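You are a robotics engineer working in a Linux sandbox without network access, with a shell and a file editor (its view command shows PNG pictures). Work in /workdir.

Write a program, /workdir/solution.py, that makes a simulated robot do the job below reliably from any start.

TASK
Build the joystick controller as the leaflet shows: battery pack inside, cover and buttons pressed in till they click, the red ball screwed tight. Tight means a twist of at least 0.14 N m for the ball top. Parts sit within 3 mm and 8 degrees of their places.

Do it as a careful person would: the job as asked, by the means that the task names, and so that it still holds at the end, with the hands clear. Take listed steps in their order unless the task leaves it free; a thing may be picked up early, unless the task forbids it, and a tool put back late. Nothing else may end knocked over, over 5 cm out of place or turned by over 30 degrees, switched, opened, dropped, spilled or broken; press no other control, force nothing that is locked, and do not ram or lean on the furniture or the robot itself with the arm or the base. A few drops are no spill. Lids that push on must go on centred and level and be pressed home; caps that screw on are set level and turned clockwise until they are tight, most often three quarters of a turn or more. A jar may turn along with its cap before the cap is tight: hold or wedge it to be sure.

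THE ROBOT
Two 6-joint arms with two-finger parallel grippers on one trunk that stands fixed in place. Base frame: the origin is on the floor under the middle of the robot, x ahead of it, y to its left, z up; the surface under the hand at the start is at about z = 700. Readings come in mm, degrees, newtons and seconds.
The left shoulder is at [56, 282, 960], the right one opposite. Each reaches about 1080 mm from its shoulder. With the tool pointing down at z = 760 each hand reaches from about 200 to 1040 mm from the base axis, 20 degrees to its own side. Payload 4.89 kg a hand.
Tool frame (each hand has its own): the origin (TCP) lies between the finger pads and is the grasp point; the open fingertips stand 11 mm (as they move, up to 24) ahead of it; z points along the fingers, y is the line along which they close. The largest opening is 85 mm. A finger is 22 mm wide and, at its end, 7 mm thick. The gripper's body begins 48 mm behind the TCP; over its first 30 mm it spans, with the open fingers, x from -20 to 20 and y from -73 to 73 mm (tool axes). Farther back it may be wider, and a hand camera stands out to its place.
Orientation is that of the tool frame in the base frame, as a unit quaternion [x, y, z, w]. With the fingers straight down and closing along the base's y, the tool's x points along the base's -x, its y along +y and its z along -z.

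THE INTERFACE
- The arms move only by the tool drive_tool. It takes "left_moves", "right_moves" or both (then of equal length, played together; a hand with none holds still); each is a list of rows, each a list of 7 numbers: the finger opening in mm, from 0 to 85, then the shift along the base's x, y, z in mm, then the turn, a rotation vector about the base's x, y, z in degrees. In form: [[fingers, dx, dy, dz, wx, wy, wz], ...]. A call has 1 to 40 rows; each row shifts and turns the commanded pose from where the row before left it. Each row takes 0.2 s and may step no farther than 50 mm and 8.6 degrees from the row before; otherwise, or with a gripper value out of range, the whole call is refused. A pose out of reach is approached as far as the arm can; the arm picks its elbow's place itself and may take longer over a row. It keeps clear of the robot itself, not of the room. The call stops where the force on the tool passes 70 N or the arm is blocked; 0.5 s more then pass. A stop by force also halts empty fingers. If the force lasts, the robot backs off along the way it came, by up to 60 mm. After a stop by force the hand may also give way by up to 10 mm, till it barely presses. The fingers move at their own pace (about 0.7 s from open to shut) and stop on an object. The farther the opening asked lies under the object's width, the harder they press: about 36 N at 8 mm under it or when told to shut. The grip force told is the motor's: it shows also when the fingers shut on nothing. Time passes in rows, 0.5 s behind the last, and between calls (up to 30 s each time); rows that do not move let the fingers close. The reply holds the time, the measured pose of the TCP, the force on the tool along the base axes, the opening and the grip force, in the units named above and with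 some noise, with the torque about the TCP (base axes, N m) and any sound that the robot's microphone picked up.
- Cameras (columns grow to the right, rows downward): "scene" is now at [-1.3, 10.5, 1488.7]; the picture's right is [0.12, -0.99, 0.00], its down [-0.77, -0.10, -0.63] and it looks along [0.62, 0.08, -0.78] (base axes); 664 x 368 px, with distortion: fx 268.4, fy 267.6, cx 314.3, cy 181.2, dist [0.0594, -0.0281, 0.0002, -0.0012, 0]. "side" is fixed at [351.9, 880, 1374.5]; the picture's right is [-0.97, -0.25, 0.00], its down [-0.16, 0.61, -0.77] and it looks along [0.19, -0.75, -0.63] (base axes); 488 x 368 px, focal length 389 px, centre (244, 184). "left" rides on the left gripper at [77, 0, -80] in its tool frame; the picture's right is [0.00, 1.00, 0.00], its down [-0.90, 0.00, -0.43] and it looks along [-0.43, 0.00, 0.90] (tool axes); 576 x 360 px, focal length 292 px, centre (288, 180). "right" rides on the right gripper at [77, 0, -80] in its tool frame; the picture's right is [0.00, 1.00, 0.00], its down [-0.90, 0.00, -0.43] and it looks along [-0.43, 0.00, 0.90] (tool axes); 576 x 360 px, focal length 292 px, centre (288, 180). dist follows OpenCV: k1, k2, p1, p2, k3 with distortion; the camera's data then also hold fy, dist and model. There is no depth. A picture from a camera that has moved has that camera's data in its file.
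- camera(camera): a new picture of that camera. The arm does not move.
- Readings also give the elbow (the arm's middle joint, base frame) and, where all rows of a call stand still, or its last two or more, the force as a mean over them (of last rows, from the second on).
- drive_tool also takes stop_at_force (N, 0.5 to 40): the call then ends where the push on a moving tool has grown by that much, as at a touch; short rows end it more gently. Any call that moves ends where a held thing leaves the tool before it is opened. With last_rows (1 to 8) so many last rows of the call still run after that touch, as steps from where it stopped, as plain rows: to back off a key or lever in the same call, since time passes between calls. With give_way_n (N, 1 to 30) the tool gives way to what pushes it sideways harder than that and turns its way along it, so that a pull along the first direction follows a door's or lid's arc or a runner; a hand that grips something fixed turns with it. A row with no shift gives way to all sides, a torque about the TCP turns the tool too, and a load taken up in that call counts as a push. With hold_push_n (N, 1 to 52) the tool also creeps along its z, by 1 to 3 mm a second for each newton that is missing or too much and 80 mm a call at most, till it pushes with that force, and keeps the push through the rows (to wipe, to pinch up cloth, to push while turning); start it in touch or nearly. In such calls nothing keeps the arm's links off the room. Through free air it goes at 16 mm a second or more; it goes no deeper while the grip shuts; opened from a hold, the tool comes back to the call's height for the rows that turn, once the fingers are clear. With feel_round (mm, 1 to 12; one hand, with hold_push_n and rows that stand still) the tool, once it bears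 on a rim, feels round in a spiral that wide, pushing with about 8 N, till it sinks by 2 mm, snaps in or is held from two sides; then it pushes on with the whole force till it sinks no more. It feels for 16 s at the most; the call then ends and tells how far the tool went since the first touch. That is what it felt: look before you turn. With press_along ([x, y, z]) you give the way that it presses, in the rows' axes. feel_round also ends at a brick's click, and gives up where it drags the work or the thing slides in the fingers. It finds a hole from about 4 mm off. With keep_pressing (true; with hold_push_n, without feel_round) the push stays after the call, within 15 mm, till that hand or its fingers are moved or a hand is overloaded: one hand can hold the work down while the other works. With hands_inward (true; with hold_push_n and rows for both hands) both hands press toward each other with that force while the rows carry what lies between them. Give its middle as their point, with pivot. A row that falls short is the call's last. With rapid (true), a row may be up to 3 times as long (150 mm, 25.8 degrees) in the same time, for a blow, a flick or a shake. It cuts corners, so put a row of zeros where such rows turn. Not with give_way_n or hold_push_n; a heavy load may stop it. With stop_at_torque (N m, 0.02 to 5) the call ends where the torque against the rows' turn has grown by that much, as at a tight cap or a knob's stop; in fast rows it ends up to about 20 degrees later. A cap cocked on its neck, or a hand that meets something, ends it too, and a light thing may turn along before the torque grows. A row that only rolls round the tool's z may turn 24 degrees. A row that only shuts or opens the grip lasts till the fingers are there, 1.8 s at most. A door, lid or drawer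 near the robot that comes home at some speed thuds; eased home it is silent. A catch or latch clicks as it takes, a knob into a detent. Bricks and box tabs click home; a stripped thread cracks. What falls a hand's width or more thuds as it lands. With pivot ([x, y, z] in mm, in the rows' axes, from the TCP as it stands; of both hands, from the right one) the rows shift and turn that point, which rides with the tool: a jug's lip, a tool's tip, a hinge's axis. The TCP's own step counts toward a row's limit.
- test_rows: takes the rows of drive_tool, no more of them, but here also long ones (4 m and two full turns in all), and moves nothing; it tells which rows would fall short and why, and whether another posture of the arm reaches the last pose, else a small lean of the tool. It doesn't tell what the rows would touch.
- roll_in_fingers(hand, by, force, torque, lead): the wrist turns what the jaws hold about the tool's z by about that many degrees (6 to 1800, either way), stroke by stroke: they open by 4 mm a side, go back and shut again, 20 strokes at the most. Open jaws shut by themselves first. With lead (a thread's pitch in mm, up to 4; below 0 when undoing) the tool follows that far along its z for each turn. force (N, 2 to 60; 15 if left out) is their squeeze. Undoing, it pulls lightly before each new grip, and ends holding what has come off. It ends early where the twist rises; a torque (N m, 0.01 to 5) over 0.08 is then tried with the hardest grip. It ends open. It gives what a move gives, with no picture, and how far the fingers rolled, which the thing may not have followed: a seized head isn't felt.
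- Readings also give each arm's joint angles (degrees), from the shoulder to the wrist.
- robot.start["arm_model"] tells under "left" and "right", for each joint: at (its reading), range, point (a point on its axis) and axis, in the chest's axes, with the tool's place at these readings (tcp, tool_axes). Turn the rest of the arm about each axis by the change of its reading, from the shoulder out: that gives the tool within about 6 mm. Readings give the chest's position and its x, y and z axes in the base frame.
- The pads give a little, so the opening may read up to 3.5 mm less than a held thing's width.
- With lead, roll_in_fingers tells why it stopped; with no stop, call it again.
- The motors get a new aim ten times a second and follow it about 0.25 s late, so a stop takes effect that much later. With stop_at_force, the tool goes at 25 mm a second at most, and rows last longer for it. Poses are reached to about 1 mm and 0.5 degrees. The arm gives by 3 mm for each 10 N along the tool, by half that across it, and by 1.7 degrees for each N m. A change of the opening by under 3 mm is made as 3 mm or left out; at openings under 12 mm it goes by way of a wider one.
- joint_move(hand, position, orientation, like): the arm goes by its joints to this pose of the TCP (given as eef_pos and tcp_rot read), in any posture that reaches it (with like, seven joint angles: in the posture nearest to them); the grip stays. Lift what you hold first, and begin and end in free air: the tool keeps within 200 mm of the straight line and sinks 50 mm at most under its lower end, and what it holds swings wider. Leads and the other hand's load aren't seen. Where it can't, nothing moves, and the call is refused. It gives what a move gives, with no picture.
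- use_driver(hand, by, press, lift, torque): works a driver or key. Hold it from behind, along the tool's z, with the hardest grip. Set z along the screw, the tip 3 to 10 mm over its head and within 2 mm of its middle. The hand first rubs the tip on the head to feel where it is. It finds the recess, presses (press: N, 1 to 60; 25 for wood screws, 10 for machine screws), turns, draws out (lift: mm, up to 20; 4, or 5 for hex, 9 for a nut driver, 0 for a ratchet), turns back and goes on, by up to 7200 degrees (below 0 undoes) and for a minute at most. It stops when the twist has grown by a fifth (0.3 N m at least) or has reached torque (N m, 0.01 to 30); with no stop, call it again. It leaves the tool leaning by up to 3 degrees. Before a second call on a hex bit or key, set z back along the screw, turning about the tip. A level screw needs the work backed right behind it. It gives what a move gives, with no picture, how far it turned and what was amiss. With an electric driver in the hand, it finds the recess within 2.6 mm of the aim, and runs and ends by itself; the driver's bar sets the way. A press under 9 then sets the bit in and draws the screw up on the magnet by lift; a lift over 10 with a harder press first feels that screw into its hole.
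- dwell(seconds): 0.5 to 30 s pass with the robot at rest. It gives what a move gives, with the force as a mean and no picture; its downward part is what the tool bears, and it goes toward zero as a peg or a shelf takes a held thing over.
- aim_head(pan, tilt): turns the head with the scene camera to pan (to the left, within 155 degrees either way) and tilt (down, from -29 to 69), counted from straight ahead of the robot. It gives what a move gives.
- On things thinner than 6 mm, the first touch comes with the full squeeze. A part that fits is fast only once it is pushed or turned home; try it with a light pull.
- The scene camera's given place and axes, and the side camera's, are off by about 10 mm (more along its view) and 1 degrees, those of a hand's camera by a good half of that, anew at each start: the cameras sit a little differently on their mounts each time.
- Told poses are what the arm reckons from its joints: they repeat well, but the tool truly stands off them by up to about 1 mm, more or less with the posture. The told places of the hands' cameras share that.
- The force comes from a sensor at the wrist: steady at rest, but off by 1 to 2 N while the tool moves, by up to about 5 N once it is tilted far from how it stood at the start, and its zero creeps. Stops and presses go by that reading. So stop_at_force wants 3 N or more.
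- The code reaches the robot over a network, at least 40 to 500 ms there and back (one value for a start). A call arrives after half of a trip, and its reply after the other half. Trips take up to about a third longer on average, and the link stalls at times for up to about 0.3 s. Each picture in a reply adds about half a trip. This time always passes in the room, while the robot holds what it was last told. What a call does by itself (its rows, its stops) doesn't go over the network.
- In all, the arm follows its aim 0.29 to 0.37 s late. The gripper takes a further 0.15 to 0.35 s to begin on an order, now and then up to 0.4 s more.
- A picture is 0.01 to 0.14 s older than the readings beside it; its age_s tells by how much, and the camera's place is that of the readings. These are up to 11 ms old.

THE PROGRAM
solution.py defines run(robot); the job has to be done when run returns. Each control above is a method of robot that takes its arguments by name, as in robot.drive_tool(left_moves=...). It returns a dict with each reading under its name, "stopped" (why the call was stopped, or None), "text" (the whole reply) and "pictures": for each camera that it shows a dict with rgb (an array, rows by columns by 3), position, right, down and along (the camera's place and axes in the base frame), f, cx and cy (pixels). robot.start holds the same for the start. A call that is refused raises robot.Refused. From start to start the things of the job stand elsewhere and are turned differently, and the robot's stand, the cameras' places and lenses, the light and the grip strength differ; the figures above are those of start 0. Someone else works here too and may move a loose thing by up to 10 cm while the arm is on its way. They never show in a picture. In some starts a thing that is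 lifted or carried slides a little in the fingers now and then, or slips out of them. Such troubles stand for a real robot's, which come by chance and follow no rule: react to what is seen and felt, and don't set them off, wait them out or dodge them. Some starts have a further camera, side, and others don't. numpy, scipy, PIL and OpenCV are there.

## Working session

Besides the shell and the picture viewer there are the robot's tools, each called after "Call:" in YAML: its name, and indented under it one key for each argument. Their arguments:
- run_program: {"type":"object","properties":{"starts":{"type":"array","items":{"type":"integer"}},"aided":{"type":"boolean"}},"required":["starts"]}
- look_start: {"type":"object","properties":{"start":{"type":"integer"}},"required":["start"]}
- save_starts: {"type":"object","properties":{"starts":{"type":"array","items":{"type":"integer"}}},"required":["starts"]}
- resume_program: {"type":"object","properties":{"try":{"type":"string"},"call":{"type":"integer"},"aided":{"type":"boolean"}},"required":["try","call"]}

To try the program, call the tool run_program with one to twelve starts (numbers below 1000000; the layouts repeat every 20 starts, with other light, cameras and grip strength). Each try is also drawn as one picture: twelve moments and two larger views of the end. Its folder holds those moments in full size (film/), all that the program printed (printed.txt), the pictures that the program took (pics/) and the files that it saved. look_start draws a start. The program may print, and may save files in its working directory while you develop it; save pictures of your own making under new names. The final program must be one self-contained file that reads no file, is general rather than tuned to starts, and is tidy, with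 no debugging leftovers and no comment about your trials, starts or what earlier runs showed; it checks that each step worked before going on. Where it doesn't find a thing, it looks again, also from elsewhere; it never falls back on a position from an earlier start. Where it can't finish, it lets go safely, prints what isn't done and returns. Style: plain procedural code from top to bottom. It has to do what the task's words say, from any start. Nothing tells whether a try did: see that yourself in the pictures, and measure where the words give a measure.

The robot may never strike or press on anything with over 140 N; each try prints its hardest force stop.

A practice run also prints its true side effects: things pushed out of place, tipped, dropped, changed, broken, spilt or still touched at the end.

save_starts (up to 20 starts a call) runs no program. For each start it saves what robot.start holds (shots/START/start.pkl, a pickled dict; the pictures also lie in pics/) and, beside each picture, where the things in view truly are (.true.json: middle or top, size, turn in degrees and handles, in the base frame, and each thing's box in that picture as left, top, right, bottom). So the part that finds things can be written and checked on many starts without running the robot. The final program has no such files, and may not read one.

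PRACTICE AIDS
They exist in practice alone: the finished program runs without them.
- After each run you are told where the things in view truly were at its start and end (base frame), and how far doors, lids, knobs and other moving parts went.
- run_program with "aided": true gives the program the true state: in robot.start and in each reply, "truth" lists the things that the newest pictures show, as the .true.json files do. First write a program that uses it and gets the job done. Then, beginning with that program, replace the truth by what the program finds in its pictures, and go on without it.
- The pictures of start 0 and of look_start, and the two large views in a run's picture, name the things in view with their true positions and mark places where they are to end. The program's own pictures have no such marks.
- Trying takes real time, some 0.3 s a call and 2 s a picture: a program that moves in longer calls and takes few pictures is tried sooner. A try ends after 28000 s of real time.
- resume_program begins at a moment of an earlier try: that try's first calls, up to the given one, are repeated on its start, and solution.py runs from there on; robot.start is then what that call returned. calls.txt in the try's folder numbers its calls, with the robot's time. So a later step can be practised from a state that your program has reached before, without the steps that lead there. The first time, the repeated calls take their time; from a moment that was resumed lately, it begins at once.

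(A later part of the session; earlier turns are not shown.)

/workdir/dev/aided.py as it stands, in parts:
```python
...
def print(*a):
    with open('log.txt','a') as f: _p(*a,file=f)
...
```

View /workdir/pics/c.png

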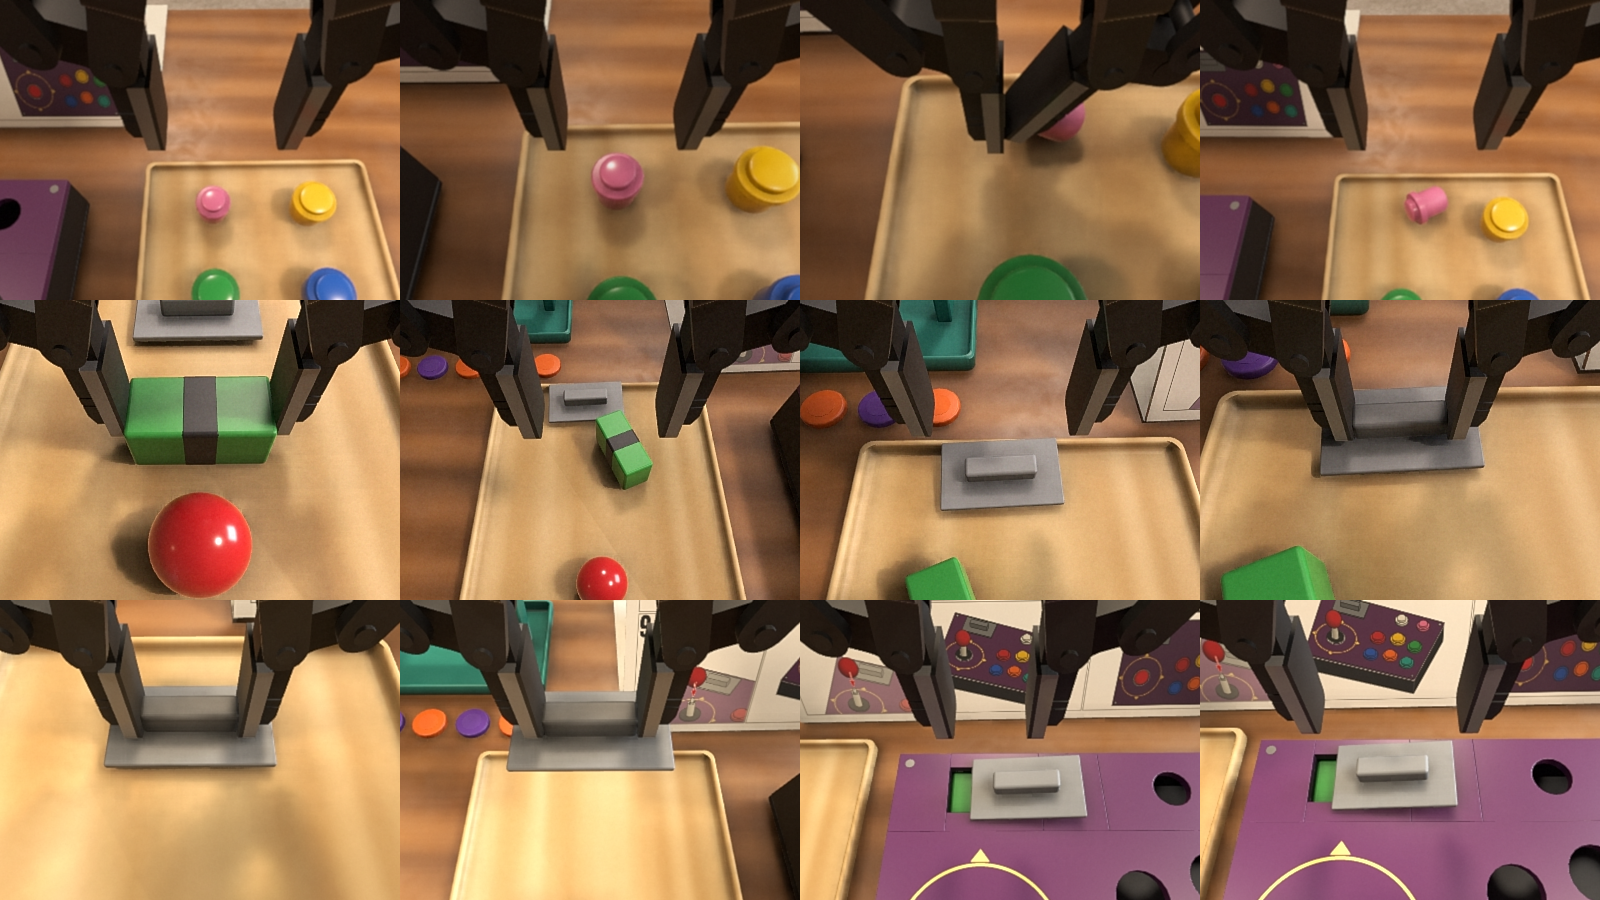

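```bash
cd /workdir
mkdir -p src; cat > src/1_model.py <<'EOF'
"""Builds the joystick controller of the leaflet. Lengths are in mm, angles in degrees."""
import cv2
import numpy as np
from scipy.optimize import least_squares
from scipy.spatial.transform import Rotation

UP = np.array([0.0, 0.0, 1.0])
TOOL_DOWN = np.diag([-1.0, 1.0, -1.0])
CAMERA_AT = np.array([77.0, 0.0, -80.0])
CAMERA_AXES = np.array([[0.0, -0.903, -0.4297], [1.0, 0.0, 0.0], [0.0, -0.4297, 0.903]])
PAD_HALF_WIDTH = 11.0

# The case's frame lies in the middle of its panel: x away from the player, y to the left.
TABLE_Z = 700.0
CASE_HEIGHT = 52.5
CASE_HALF = (95.0, 135.0)
WELL = (68.0, 70.0)
WELL_HALF = (15.8, 29.8)
SHAFT = (-25.0, 78.0)
SHAFT_HEIGHT = 43.5
DIAL_RADIUS = 45.35
HOLES = {
    "white": (68.0, -45.0, 11.85), "pink": (68.0, -95.0, 11.85),
    "red": (2.0, -12.0, 14.75), "yellow": (12.0, -56.0, 14.75), "green": (2.0, -100.0, 14.75),
    "blue": (-52.0, -12.0, 14.75), "orange": (-42.0, -56.0, 14.75), "teal": (-52.0, -100.0, 14.75),
}
EOF
cat > src/2_geometry.py <<'EOF'


# ---------------------------------------------------------------- poses and pictures

def turn(vector):
    return Rotation.from_rotvec(np.asarray(vector, float), degrees=True).as_matrix()


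def turn_vector(matrix):
    return Rotation.from_matrix(matrix).as_rotvec(degrees=True)


def pose(place, axes=None):
    result = np.eye(4)
    result[:3, 3] = place
    if axes is not None:
        result[:3, :3] = axes
    return result


def apply(frame, points):
    return np.asarray(points, float) @ frame[:3, :3].T + frame[:3, 3]


def inverse(frame):
    return pose(-frame[:3, :3].T @ frame[:3, 3], frame[:3, :3].T)


def nudged(frame, change):
    """The pose shifted by change[:3] and turned about its own origin by change[3:]."""
    return pose(frame[:3, 3] + change[:3], turn(change[3:]) @ frame[:3, :3])


def unit(vectors):
    return vectors / (np.linalg.norm(vectors, axis=-1, keepdims=True) + 1e-9)


def heading(vector):
    return np.degrees(np.arctan2(vector[1], vector[0]))


def wrapped(angle, period=360.0):
    return (angle + period / 2) % period - period / 2


def tool_axes(yaw=0.0, pitch=0.0):
    """Fingers down, then swung away from the camera's side by pitch and turned by yaw."""
    return turn([0, 0, yaw]) @ turn([0, -pitch, 0]) @ TOOL_DOWN


def fingertip(opening):
    """How far the fingertips stand ahead of the TCP; the fingers swing on 57.5 mm links."""
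    return np.sqrt(57.5 ** 2 - (opening / 2 - 5.5) ** 2) - 33.0


def project(view, points):
    local = (np.asarray(points, float) - view["pose"][:3, 3]) @ view["pose"][:3, :3]
    flat = local[..., :2] / np.maximum(local[..., 2:], 1.0)
    r2 = np.minimum((flat ** 2).sum(-1, keepdims=True), 2.5)
    return flat * (1 + view["k"][0] * r2 + view["k"][1] * r2 ** 2) * view["f"] + view["centre"]


def on_plane(view, pixels, z):
    """Where the rays through these pixels meet the level z."""
    bent = (np.asarray(pixels, float) - view["centre"]) / view["f"]
    flat = bent
    for _ in range(4):
        r2 = np.minimum((flat ** 2).sum(-1, keepdims=True), 2.5)
        flat = bent / (1 + view["k"][0] * r2 + view["k"][1] * r2 ** 2)
    rays = np.concatenate([flat, np.ones_like(flat[..., :1])], -1) @ view["pose"][:3, :3].T
    eye = view["pose"][:3, 3]
    return eye + rays * (z - eye[2]) / np.minimum(rays[..., 2:], -0.02)


def in_picture(view, pixels, margin=3):
    size = np.array(view["rgb"].shape[1::-1])
    return ((pixels > margin) & (pixels < size - margin)).all(-1)


def sample(image, pixels, mode=cv2.INTER_LINEAR):
    grid = np.clip(pixels - 0.5, -1e4, 1e4).astype(np.float32)
    return cv2.remap(image, grid[..., 0], grid[..., 1], mode, borderMode=cv2.BORDER_REPLICATE)


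def make_view(picture, tool=None, opening=None, mount=None):
    """A picture with its camera's pose; a hand camera's pose follows from the tool's and the mount."""
    rgb = picture["rgb"].astype(np.float32)
    view = {"rgb": cv2.GaussianBlur(rgb, (0, 0), 0.6), "tool": tool, "opening": opening,
            "f": np.array([picture["f"], picture.get("fy", picture["f"])]),
            "centre": np.array([picture["cx"], picture["cy"]]),
            "k": np.array(picture.get("dist", [0.0, 0.0]))[:2]}
    if tool is None:
        axes = np.array([picture["right"], picture["down"], picture["along"]]).T
        view["pose"] = pose(picture["position"], axes)
    else:
        view["pose"] = tool @ mount
    return view


# ---------------------------------------------------------------- solids and their edges
# A solid is ("box", middle, half sizes), ("drum", middle, (radius, bore, half height))
# or ("ball", middle, (radius, 0, half height below the middle)).

def inside(solids, points, margin=0.0):
    hit = np.zeros(points.shape[:-1], bool)
    for kind, middle, size in solids:
        offset = points - middle
        if kind == "box":
            hit |= (np.abs(offset) < np.add(size, margin)).all(-1)
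        elif kind == "drum":
            radius = np.hypot(offset[..., 0], offset[..., 1])
            hit |= (radius < size[0] + margin) & (radius >= size[1] - abs(margin) * (size[1] == 0) - margin) \
                & (np.abs(offset[..., 2]) < size[2] + margin)
        else:
            hit |= (np.linalg.norm(offset, axis=-1) < size[0] + margin) & (offset[..., 2] > -size[2] - margin)
    return hit


def circle(middle, radius, spacing=2.0):
    """Points of a level circle and the directions along it, anticlockwise."""
    angles = np.linspace(0, 2 * np.pi, max(12, int(2 * np.pi * radius / spacing)), endpoint=False)
    cos, sin, zero = np.cos(angles), np.sin(angles), np.zeros_like(angles)
    return middle + radius * np.stack([cos, sin, zero], -1), np.stack([-sin, cos, zero], -1)


def segment(start, end, spacing=2.0):
    start, end = np.asarray(start, float), np.asarray(end, float)
    count = max(1, int(np.linalg.norm(end - start) / spacing))
    shares = (np.arange(count)[:, None] + 1.0) / (count + 1)
    return start + shares * (end - start), np.tile(unit(end - start), (count, 1))


def rectangle(middle, half, spacing=2.0):
    corners = np.array(middle) + np.array([[1, 1, 0], [-1, 1, 0], [-1, -1, 0], [1, -1, 0]]) * [half[0], half[1], 0]
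    return joined([segment(corners[i - 1], corners[i], spacing) for i in range(4)])


def joined(lines):
    return np.vstack([line[0] for line in lines]), np.vstack([line[1] for line in lines])


def gripper_solids(opening):
    """The two fingers with their links and the gripper's body, in the tool frame."""
    tip = fingertip(opening)
    solids = [("box", (0, 0, -85), (24, 66, 38))]
    for side in (-1, 1):
        solids.append(("box", (0, side * (opening / 2 + 4), tip - 19), (PAD_HALF_WIDTH, 4, 19)))
        solids.append(("box", (0, side * (opening / 2 + 10), tip - 25), (8, 5, 16)))
        solids.append(("box", (0, side * (opening / 4 + 29), tip - 57), (19, opening / 4 + 14, 19)))
    return solids


def hidden_by(view, points, frame, solids, margin=0.0):
    """Which points these solids, standing at frame, hide from the camera."""
    local = apply(inverse(frame), points)
    eye = apply(inverse(frame), view["pose"][:3, 3])
    hit = np.zeros(len(points), bool)
    ways = unit(eye - local)
    for solid in solids:
        reach = np.linalg.norm(solid[2]) + 1
        nearest = ((np.asarray(solid[1]) - local) * ways).sum(-1)
        close = np.linalg.norm(local + ways * nearest[:, None] - solid[1], axis=-1) < reach + margin
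        if close.any():
            steps = nearest[close, None] + np.linspace(-reach, reach, 40)
            along = local[close, None] + ways[close, None] * steps[..., None]
            hit[close] |= (inside([solid], along, margin) & (steps > 0.5)).any(-1)
    return hit


def in_sight(view, points, covers=()):
    """Which points show in the picture, past the fingers and the covers: (frame, solids) pairs."""
    seen = in_picture(view, project(view, points))
    if view["tool"] is not None:
        covers = list(covers) + [(view["tool"], gripper_solids(view["opening"]))]
    for frame, solids in covers:
        seen[seen] = ~hidden_by(view, points[seen], frame, solids, 1.0)
    return seen


def seek_edges(view, points, ways, reach, ridge=False):
    """Searches across each line for its edge, or for a bright ridge.

    Returns the pixels found, the directions searched and a weight for each find."""
    pixels = project(view, points)
    along = unit(project(view, points + 0.2 * ways) - pixels)
    across = np.stack([-along[:, 1], along[:, 0]], -1)
    steps = np.arange(-reach - 2.5, reach + 2.51, 0.5)
    line = pixels[:, None] + across[:, None] * steps[:, None]
    profile = sum(sample(view["rgb"], line + side * along[:, None], cv2.INTER_CUBIC) for side in (-1, 0, 1)) / 3
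    if ridge:
        bright = profile[..., :2].mean(-1)
        strength = bright[:, 4:-4] - (bright[:, :-8] + bright[:, 8:]) / 2
    else:
        strength = np.linalg.norm(profile[:, 5:-3] - profile[:, 3:-5], axis=-1)
    steps = steps[4:-4]
    before, here, after = strength[:, :-2], strength[:, 1:-1], strength[:, 2:]
    peaks = np.where((here >= before) & (here > after), here, 0) * np.exp(-0.5 * (steps[1:-1] / (reach + 0.5)) ** 2)
    rows, best = np.arange(len(points)), peaks.argmax(1)
    before, here, after = before[rows, best], here[rows, best], after[rows, best]
    shift = np.clip(0.25 * (before - after) / np.minimum(before - 2 * here + after, -1e-6), -0.25, 0.25)
    weight = np.clip((peaks[rows, best] - 2.5) / 10, 0, 1)
    return pixels + across * (steps[1:-1][best] + shift)[:, None], across, weight


def solve(misfit, doubt, start, softness):
    """Robust Gauss-Newton steps on misfit(x), in pixels, with x held near zero within doubt."""
    x = np.array(start, float)
    base = misfit(x)
    slopes = np.stack([(misfit(x + step) - base) / 0.01 for step in 0.01 * np.eye(len(x))], -1)
    stiffness = np.diag(1.0 / np.asarray(doubt, float) ** 2)
    change = np.zeros(len(x))
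    for _ in range(6):
        errors = base + slopes @ change
        weights = 1 / (1 + (errors / softness) ** 2)
        change -= np.linalg.solve(slopes.T @ (weights[:, None] * slopes) + stiffness,
                                  slopes.T @ (weights * errors) + stiffness @ (x + change))
    return x + change
EOF
cat > src/3_case.py <<'EOF'


# ---------------------------------------------------------------- seeing the case

def panel_pattern(x, y):
    """How bright and how purple the panel looks at these places of its own frame."""
    panel = (np.abs(x) < CASE_HALF[0]) & (np.abs(y) < CASE_HALF[1])
    gaps = (np.abs(x - WELL[0]) < WELL_HALF[0]) & (np.abs(y - WELL[1]) < WELL_HALF[1])
    for hole_x, hole_y, radius in HOLES.values():
        gaps |= np.hypot(x - hole_x, y - hole_y) < radius
    return (panel & ~gaps).astype(np.float32), panel & gaps


def purple_map(rgb):
    """From 0 to 1: how much more blue than green a pixel holds, against the warm wood around."""
    blue = np.log((rgb[..., 2] + 6) / (rgb[..., 1] + 6))
    red = np.log((rgb[..., 0] + 6) / (rgb[..., 1] + 6))
    wood = np.median(blue[red > np.median(red)])
    return (np.clip((blue - min(wood, -0.3) - 0.3) / 0.2, 0, 1) * np.clip((rgb.max(-1) - 22) / 16, 0, 1)).astype(np.float32)


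def rough_case(view, around, reach, panel_z):
    """The case's pose from its purple panel, and how well the pattern fits (up to 1)."""
    cell, half = 3.0, 60
    steps = np.arange(-reach - half * cell, reach + half * cell + 1, cell)
    x, y = np.meshgrid(around[0] + steps, around[1] + steps, indexing="ij")
    pixels = project(view, np.stack([x, y, np.full_like(x, panel_z)], -1))
    shown = in_picture(view, pixels)
    if view["tool"] is not None:
        shown &= sample(open_view_mask(view), pixels) > 0.5
    seen = ((2 * sample(purple_map(view["rgb"]), pixels) - 1) * shown).astype(np.float32)
    u, v = np.meshgrid(*[np.arange(-half, half + 1) * cell] * 2, indexing="ij")
    best = (-1.0, None)
    for yaw in np.arange(-180.0, 180.0, 4.0):
        cos, sin = np.cos(np.radians(yaw)), np.sin(np.radians(yaw))
        own_x, own_y = u * cos + v * sin, v * cos - u * sin
        panel, gaps = panel_pattern(own_x, own_y)
        border = (np.abs(own_x) < CASE_HALF[0] + 14) & (np.abs(own_y) < CASE_HALF[1] + 14) & (panel == 0)
        pattern = (panel - 2.0 * border - 1.0 * gaps).astype(np.float32)
        scores = cv2.matchTemplate(seen, pattern / np.abs(pattern).sum(), cv2.TM_CCORR)
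        i, j = np.unravel_index(scores.argmax(), scores.shape)
        if scores[i, j] > best[0]:
            best = (float(scores[i, j]), pose([x[i + half, 0], y[0, j + half], panel_z], turn([0, 0, yaw])))
    return best[1], best[0]


def painted(view, frame, solids, margin=0.0):
    """A mask of the pixels that these solids cover."""
    mask = np.zeros(view["rgb"].shape[:2], np.uint8)
    for solid in solids:
        points = apply(frame, hull_points(solid, margin))
        depths = (points - view["pose"][:3, 3]) @ view["pose"][:3, 2]
        if depths.max() > 5:
            points += np.maximum(5 - depths, 0)[:, None] * view["pose"][:3, 2]
            corners = np.clip((project(view, points) - 0.5) * 8, -3e4, 3e4).astype(np.int32)
            cv2.fillConvexPoly(mask, cv2.convexHull(corners), 1, shift=3)
    return mask.astype(bool)


def hull_points(solid, margin=0.0):
    """Points whose convex hull is the solid."""
    kind, middle, size = solid
    if kind == "box":
        signs = np.array([[i, j, k] for i in (-1, 1) for j in (-1, 1) for k in (-1, 1)])
        return middle + signs * np.add(size, margin)
    if kind == "drum":
        levels = [(z, size[0] + margin) for z in (-size[2] - margin, size[2] + margin)]
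    else:
        radius = size[0] + margin
        levels = [(z, np.sqrt(max(radius ** 2 - z ** 2, 1.0))) for z in np.linspace(-size[2], radius, 11)]
    return np.vstack([circle(middle + z * UP, radius, radius / 3.5)[0] for z, radius in levels])


def open_view_mask(view):
    return 1 - painted(view, view["tool"], gripper_solids(view["opening"]), 1.5).astype(np.float32)


def case_lines(filled):
    """The panel's edges and its dial, in its own frame; filled names the openings that are taken."""
    edges = [rectangle((0, 0, 0), CASE_HALF, 5.0)]
    edges += [circle(np.array([x, y, 0]), radius) for name, (x, y, radius) in HOLES.items() if name not in filled]
    if "cover" not in filled:
        edges.append(rectangle(WELL + (0,), WELL_HALF))
    return [(joined(edges), False), (circle(np.array(SHAFT + (0,)), DIAL_RADIUS), True)]


def fit_case(views, case, doubt, reaches, filled=(), covers=(), mount=None, mount_doubt=None):
    """Fits the case's place and turn to the pictures; with a mount, fits the camera's mount as well.

    Returns the case's pose, the mount and the share of the panel's lines that lie on their edges."""
    def posed(x):
        if mount is not None:
            for view in views:
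                view["pose"] = view["tool"] @ nudged(mount, x[4:])
        return nudged(case, np.r_[x[:3], 0, 0, x[3]])

    def misfit(x):
        frame = posed(x)
        return np.concatenate([((project(view, apply(frame, points)) - found) * across).sum(-1) * weight
                               for view, points, found, across, weight in finds])

    x = np.zeros(4 if mount is None else 10)
    for reach in reaches:
        frame, finds = posed(x), []
        shaft = [(frame, [("drum", SHAFT + (SHAFT_HEIGHT / 2,), (4.5, 0, SHAFT_HEIGHT / 2))])]
        for view in views:
            for (points, ways), ridge in case_lines(filled):
                seen = in_sight(view, apply(frame, points), list(covers) + shaft)
                if seen.any():
                    placed = apply(frame, points[seen]), ways[seen] @ frame[:3, :3].T
                    finds.append((view, points[seen]) + seek_edges(view, *placed, reach, ridge))
        if not finds:
            return case, mount, 0.0
        x = solve(misfit, doubt if mount is None else np.r_[doubt, mount_doubt], x, 0.25 * reach)
    weights = np.concatenate([find[4] for find in finds])
    share = np.sum((np.abs(misfit(x)) < 0.8 * weights) & (weights > 0.1)) / max(len(weights), 60)
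    return posed(x), None if mount is None else nudged(mount, x[4:]), share
EOF
cat >> dev/util.py <<'EOF'
import types, os, time
from scipy.spatial.transform import Rotation as Rot
np.set_printoptions(suppress=True,precision=2,linewidth=170)
def lib():
    m=types.ModuleType('sol'); src=''.join(open(f).read() for f in sorted(glob.glob('/workdir/src/*.py')))
    exec(compile(src,'/workdir/dev/_all.py','exec'),m.__dict__); open('/workdir/dev/_all.py','w').write(src); return m
AIDED=sorted(glob.glob('/workdir/runs/009_*')+glob.glob('/workdir/runs/010_*'),key=lambda d:int(d.split('start')[1]))
def LD(f): return pickle.load(open(f,'rb'))
def V(m,d,mount=None):
    if mount is None: mount=m.pose(m.CAMERA_AT,m.CAMERA_AXES)
    return m.make_view(d['pic'],m.pose(d['pos'],Rot.from_quat(d['rot']).as_matrix()),d['w'],mount)
def TR(d): return {t['name']:t for t in d['truth'] or []}
EOF
cat > dev/cal1.py <<'EOF'
import sys; sys.path.insert(0,'dev')
from util import *
m=lib(); out={}
for run in AIDED:
    d=LD(glob.glob(run+'/001_scene.pkl')[0]); s=int(run.split('start')[1])
    t=time.time(); c0,sc=m.rough_case(m.make_view(d['pic']),[650,0],330,752.5)
    print(s,'scene',c0[:2,3],m.heading(c0[:,0]).round(1),round(sc,2),round(time.time()-t,1))
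    for h in ('left','right'):
        D=[LD(f'{run}/cal_{h}{i}.pkl') for i in range(5)]
        mount=m.pose(m.CAMERA_AT,m.CAMERA_AXES); vs=[V(m,d) for d in D]
        t=time.time()
        c,sc=m.rough_case(vs[0],c0[:2,3],60,752.5)
        c,m1,sh1=m.fit_case(vs[:1],c,[10,10,10,3],(12,8,5,3,2))
        # lift case back to the table height: move the camera instead
        dz=752.5-c[2,3]; c=m.nudged(c,[0,0,dz,0,0,0]); mount=m.nudged(mount,[0,0,-dz,0,0,0])
        c,mount,sh=m.fit_case(vs,c,[10,10,5,3],(14,10,7,5,3,2,1.5),mount=mount,mount_doubt=[8,8,10,1,1,1])
        out[s,h]=(mount,c)
        print('   ',h,round(sc,2),round(sh1,2),round(sh,2),'case',c[:3,3],m.heading(c[:,0]).round(2),'mount',mount[:3,3]-m.CAMERA_AT,m.turn_vector(mount[:3,:3]@m.CAMERA_AXES.T),round(time.time()-t,1))
pickle.dump(out,open('dev/mounts.pkl','wb'))
EOF
python3 dev/cal1.py
```

```text
1 scene [704.  -6.] 0.0 0.32 0.2
    left 0.59 1.0 0.98 case [690.06   0.48 752.86] 0.03 mount [-5.79 -0.48  8.67] [-0.17 -0.25 -0.23] 0.5
    right 0.73 0.99 0.99 case [690.44  -0.11 753.22] -0.04 mount [ 6.37  0.25 -4.13] [-0.18  0.55  0.57] 0.4
2 scene [611. -69.] 0.0 0.53 0.2
    left 0.72 0.96 0.99 case [640.3  -48.97 752.16] 0.4 mount [ 4.14 -1.15  5.01] [ 0.57 -0.12 -0.9 ] 0.4
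    right 0.75 0.99 0.98 case [639.56 -49.93 753.25] 0.11 mount [ 0.15  7.4  -1.53] [ 0.23  0.14 -0.37] 0.5
3 scene [ 590. -120.] -180.0 0.38 0.2
    left 0.69 0.99 0.99 case [ 589.54 -100.76  753.53] -0.06 mount [-1.09 -0.02 -6.68] [-0.04  0.08  0.36] 0.5
    right 0.67 1.0 0.99 case [590.54 -99.56 753.62] -0.04 mount [-2.58  3.29  6.25] [-0.25 -0.16  0.35] 0.5
4 scene [695.  66.] 0.0 0.47 0.2
    left 0.72 0.95 0.92 case [689.15  50.12 752.05] 0.01 mount [ 3.17 -2.62  1.62] [ 0.09  0.04 -0.39] 0.5
    right 0.74 0.99 0.99 case [689.99  50.25 753.1 ] 0.37 mount [2.76 5.28 2.91] [ 0.2  -0.44 -0.34] 0.5
5 scene [569.   6.] 0.0 0.22 0.2
    left 0.63 0.81 0.94 case [589.47   0.66 751.85] -0.43 mount [ 1.11 -0.79  7.65] [ 0.77 -0.01  0.71] 0.5
    right 0.66 0.98 0.98 case [590.11  -0.05 753.39] -0.16 mount [ -1.81  -1.44 -11.89] [0.35 0.24 0.43] 0.5
6 scene [728.  66.] 0.0 0.49 0.2
    left 0.71 0.94 0.99 case [739.71  49.66 752.44] 0.38 mount [-4.29  1.11  5.72] [ 0.42 -0.52 -0.54] 0.5
    right 0.76 0.99 0.99 case [739.47  50.48 752.39] 0.15 mount [ 1.01  0.51 -2.87] [ 0.31 -0.14 -0.49] 0.5
7 scene [632.  99.] 0.0 0.48 0.2
    left 0.71 0.99 0.99 case [640.11  99.81 752.31] 0.27 mount [ 0.51 -4.6   2.18] [-0.23 -0.39 -0.11] 0.5
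    right 0.7 0.86 0.88 case [639.64  99.85 752.52] 0.38 mount [ 7.28 -1.57  1.04] [-0.65 -0.36 -0.06] 0.5
8 scene [692. -60.] -180.0 0.33 0.2
    left 0.7 0.99 0.97 case [688.53 -49.56 751.61] 0.34 mount [ 2.08 -1.82  2.7 ] [ 0.25 -0.11 -0.39] 0.5
    right 0.76 1.0 0.98 case [690.29 -49.32 753.65] 0.05 mount [ 1.13 -2.97 -2.14] [-0.08  0.32  0.26] 0.5
9 scene [614.  -6.] 0.0 0.33 0.2
    left 0.75 1.0 0.99 case [639.91   0.01 752.24] -0.53 mount [-0.24  1.47  0.6 ] [-0.18 -0.05  0.96] 0.5
    right 0.55 0.86 0.86 case [639.02   1.27 752.68] -0.3 mount [-6.04 -2.92 12.68] [ 0.17 -0.36  0.2 ] 0.5
10 scene [710.  45.] 0.0 0.58 0.2
    left 0.7 0.88 0.98 case [739.97  50.27 752.44] -0.25 mount [ 2.78  0.73 -5.88] [-0.35 -0.93 -0.15] 0.5
    right 0.72 0.95 0.99 case [739.28  50.   753.09] -0.02 mount [-1.85  0.63  0.94] [0.62 0.59 0.8 ] 0.5
11 scene [635.  51.] 0.0 0.43 0.2
    left 0.74 0.99 0.99 case [640.35  50.   752.39] -0.15 mount [-5.34 -3.61  0.26] [ 0.11  0.03 -0.25] 0.5
    right 0.7 0.9 0.95 case [640.35  49.93 753.03] 0.41 mount [-7.2   6.43  1.81] [-0.78 -0.03 -0.74] 0.5
12 scene [671.  -6.] -180.0 0.44 0.2
    left 0.74 0.99 0.99 case [690.24   0.36 753.85] -0.1 mount [ 2.71  4.2  -0.39] [0.05 0.58 0.29] 0.5
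    right 0.72 0.94 0.98 case [690.27   0.15 753.28] -0.65 mount [ 5.08  7.19 -3.93] [ 0.62 -0.38 -0.09] 0.5
13 scene [665.  21.] 0.0 0.49 0.2
    left 0.63 0.9 0.86 case [689.59   0.43 752.4 ] 0.04 mount [ 4.39 -2.23  7.94] [0.17 0.11 0.11] 0.5
    right 0.73 0.99 0.98 case [690.39  -0.02 753.48] 0.09 mount [ 1.49 -5.16 -6.26] [-0.02  0.2  -0.14] 0.5
14 scene [650.  75.] 0.0 0.49 0.2
    left 0.77 0.97 0.99 case [639.91  50.29 753.36] -0.21 mount [-0.6   1.51 -1.23] [ 0.12 -0.64 -0.46] 0.5
    right 0.71 1.0 1.0 case [639.95  50.06 753.24] -0.33 mount [3.74 8.94 3.39] [0.05 0.21 0.51] 0.5
```

```bash
cd /workdir; ls; wc -l src/*.py dev/*.py
```

```text
dev
pics
runs
shots
solution.py
src
start0
   26 src/1_model.py
  217 src/2_geometry.py
  117 src/3_case.py
  360 dev/_all.py
  138 dev/aided.py
   52 dev/base.py
   63 dev/cal0.py
   19 dev/cal1.py
   49 dev/util.py
 1041 total
```

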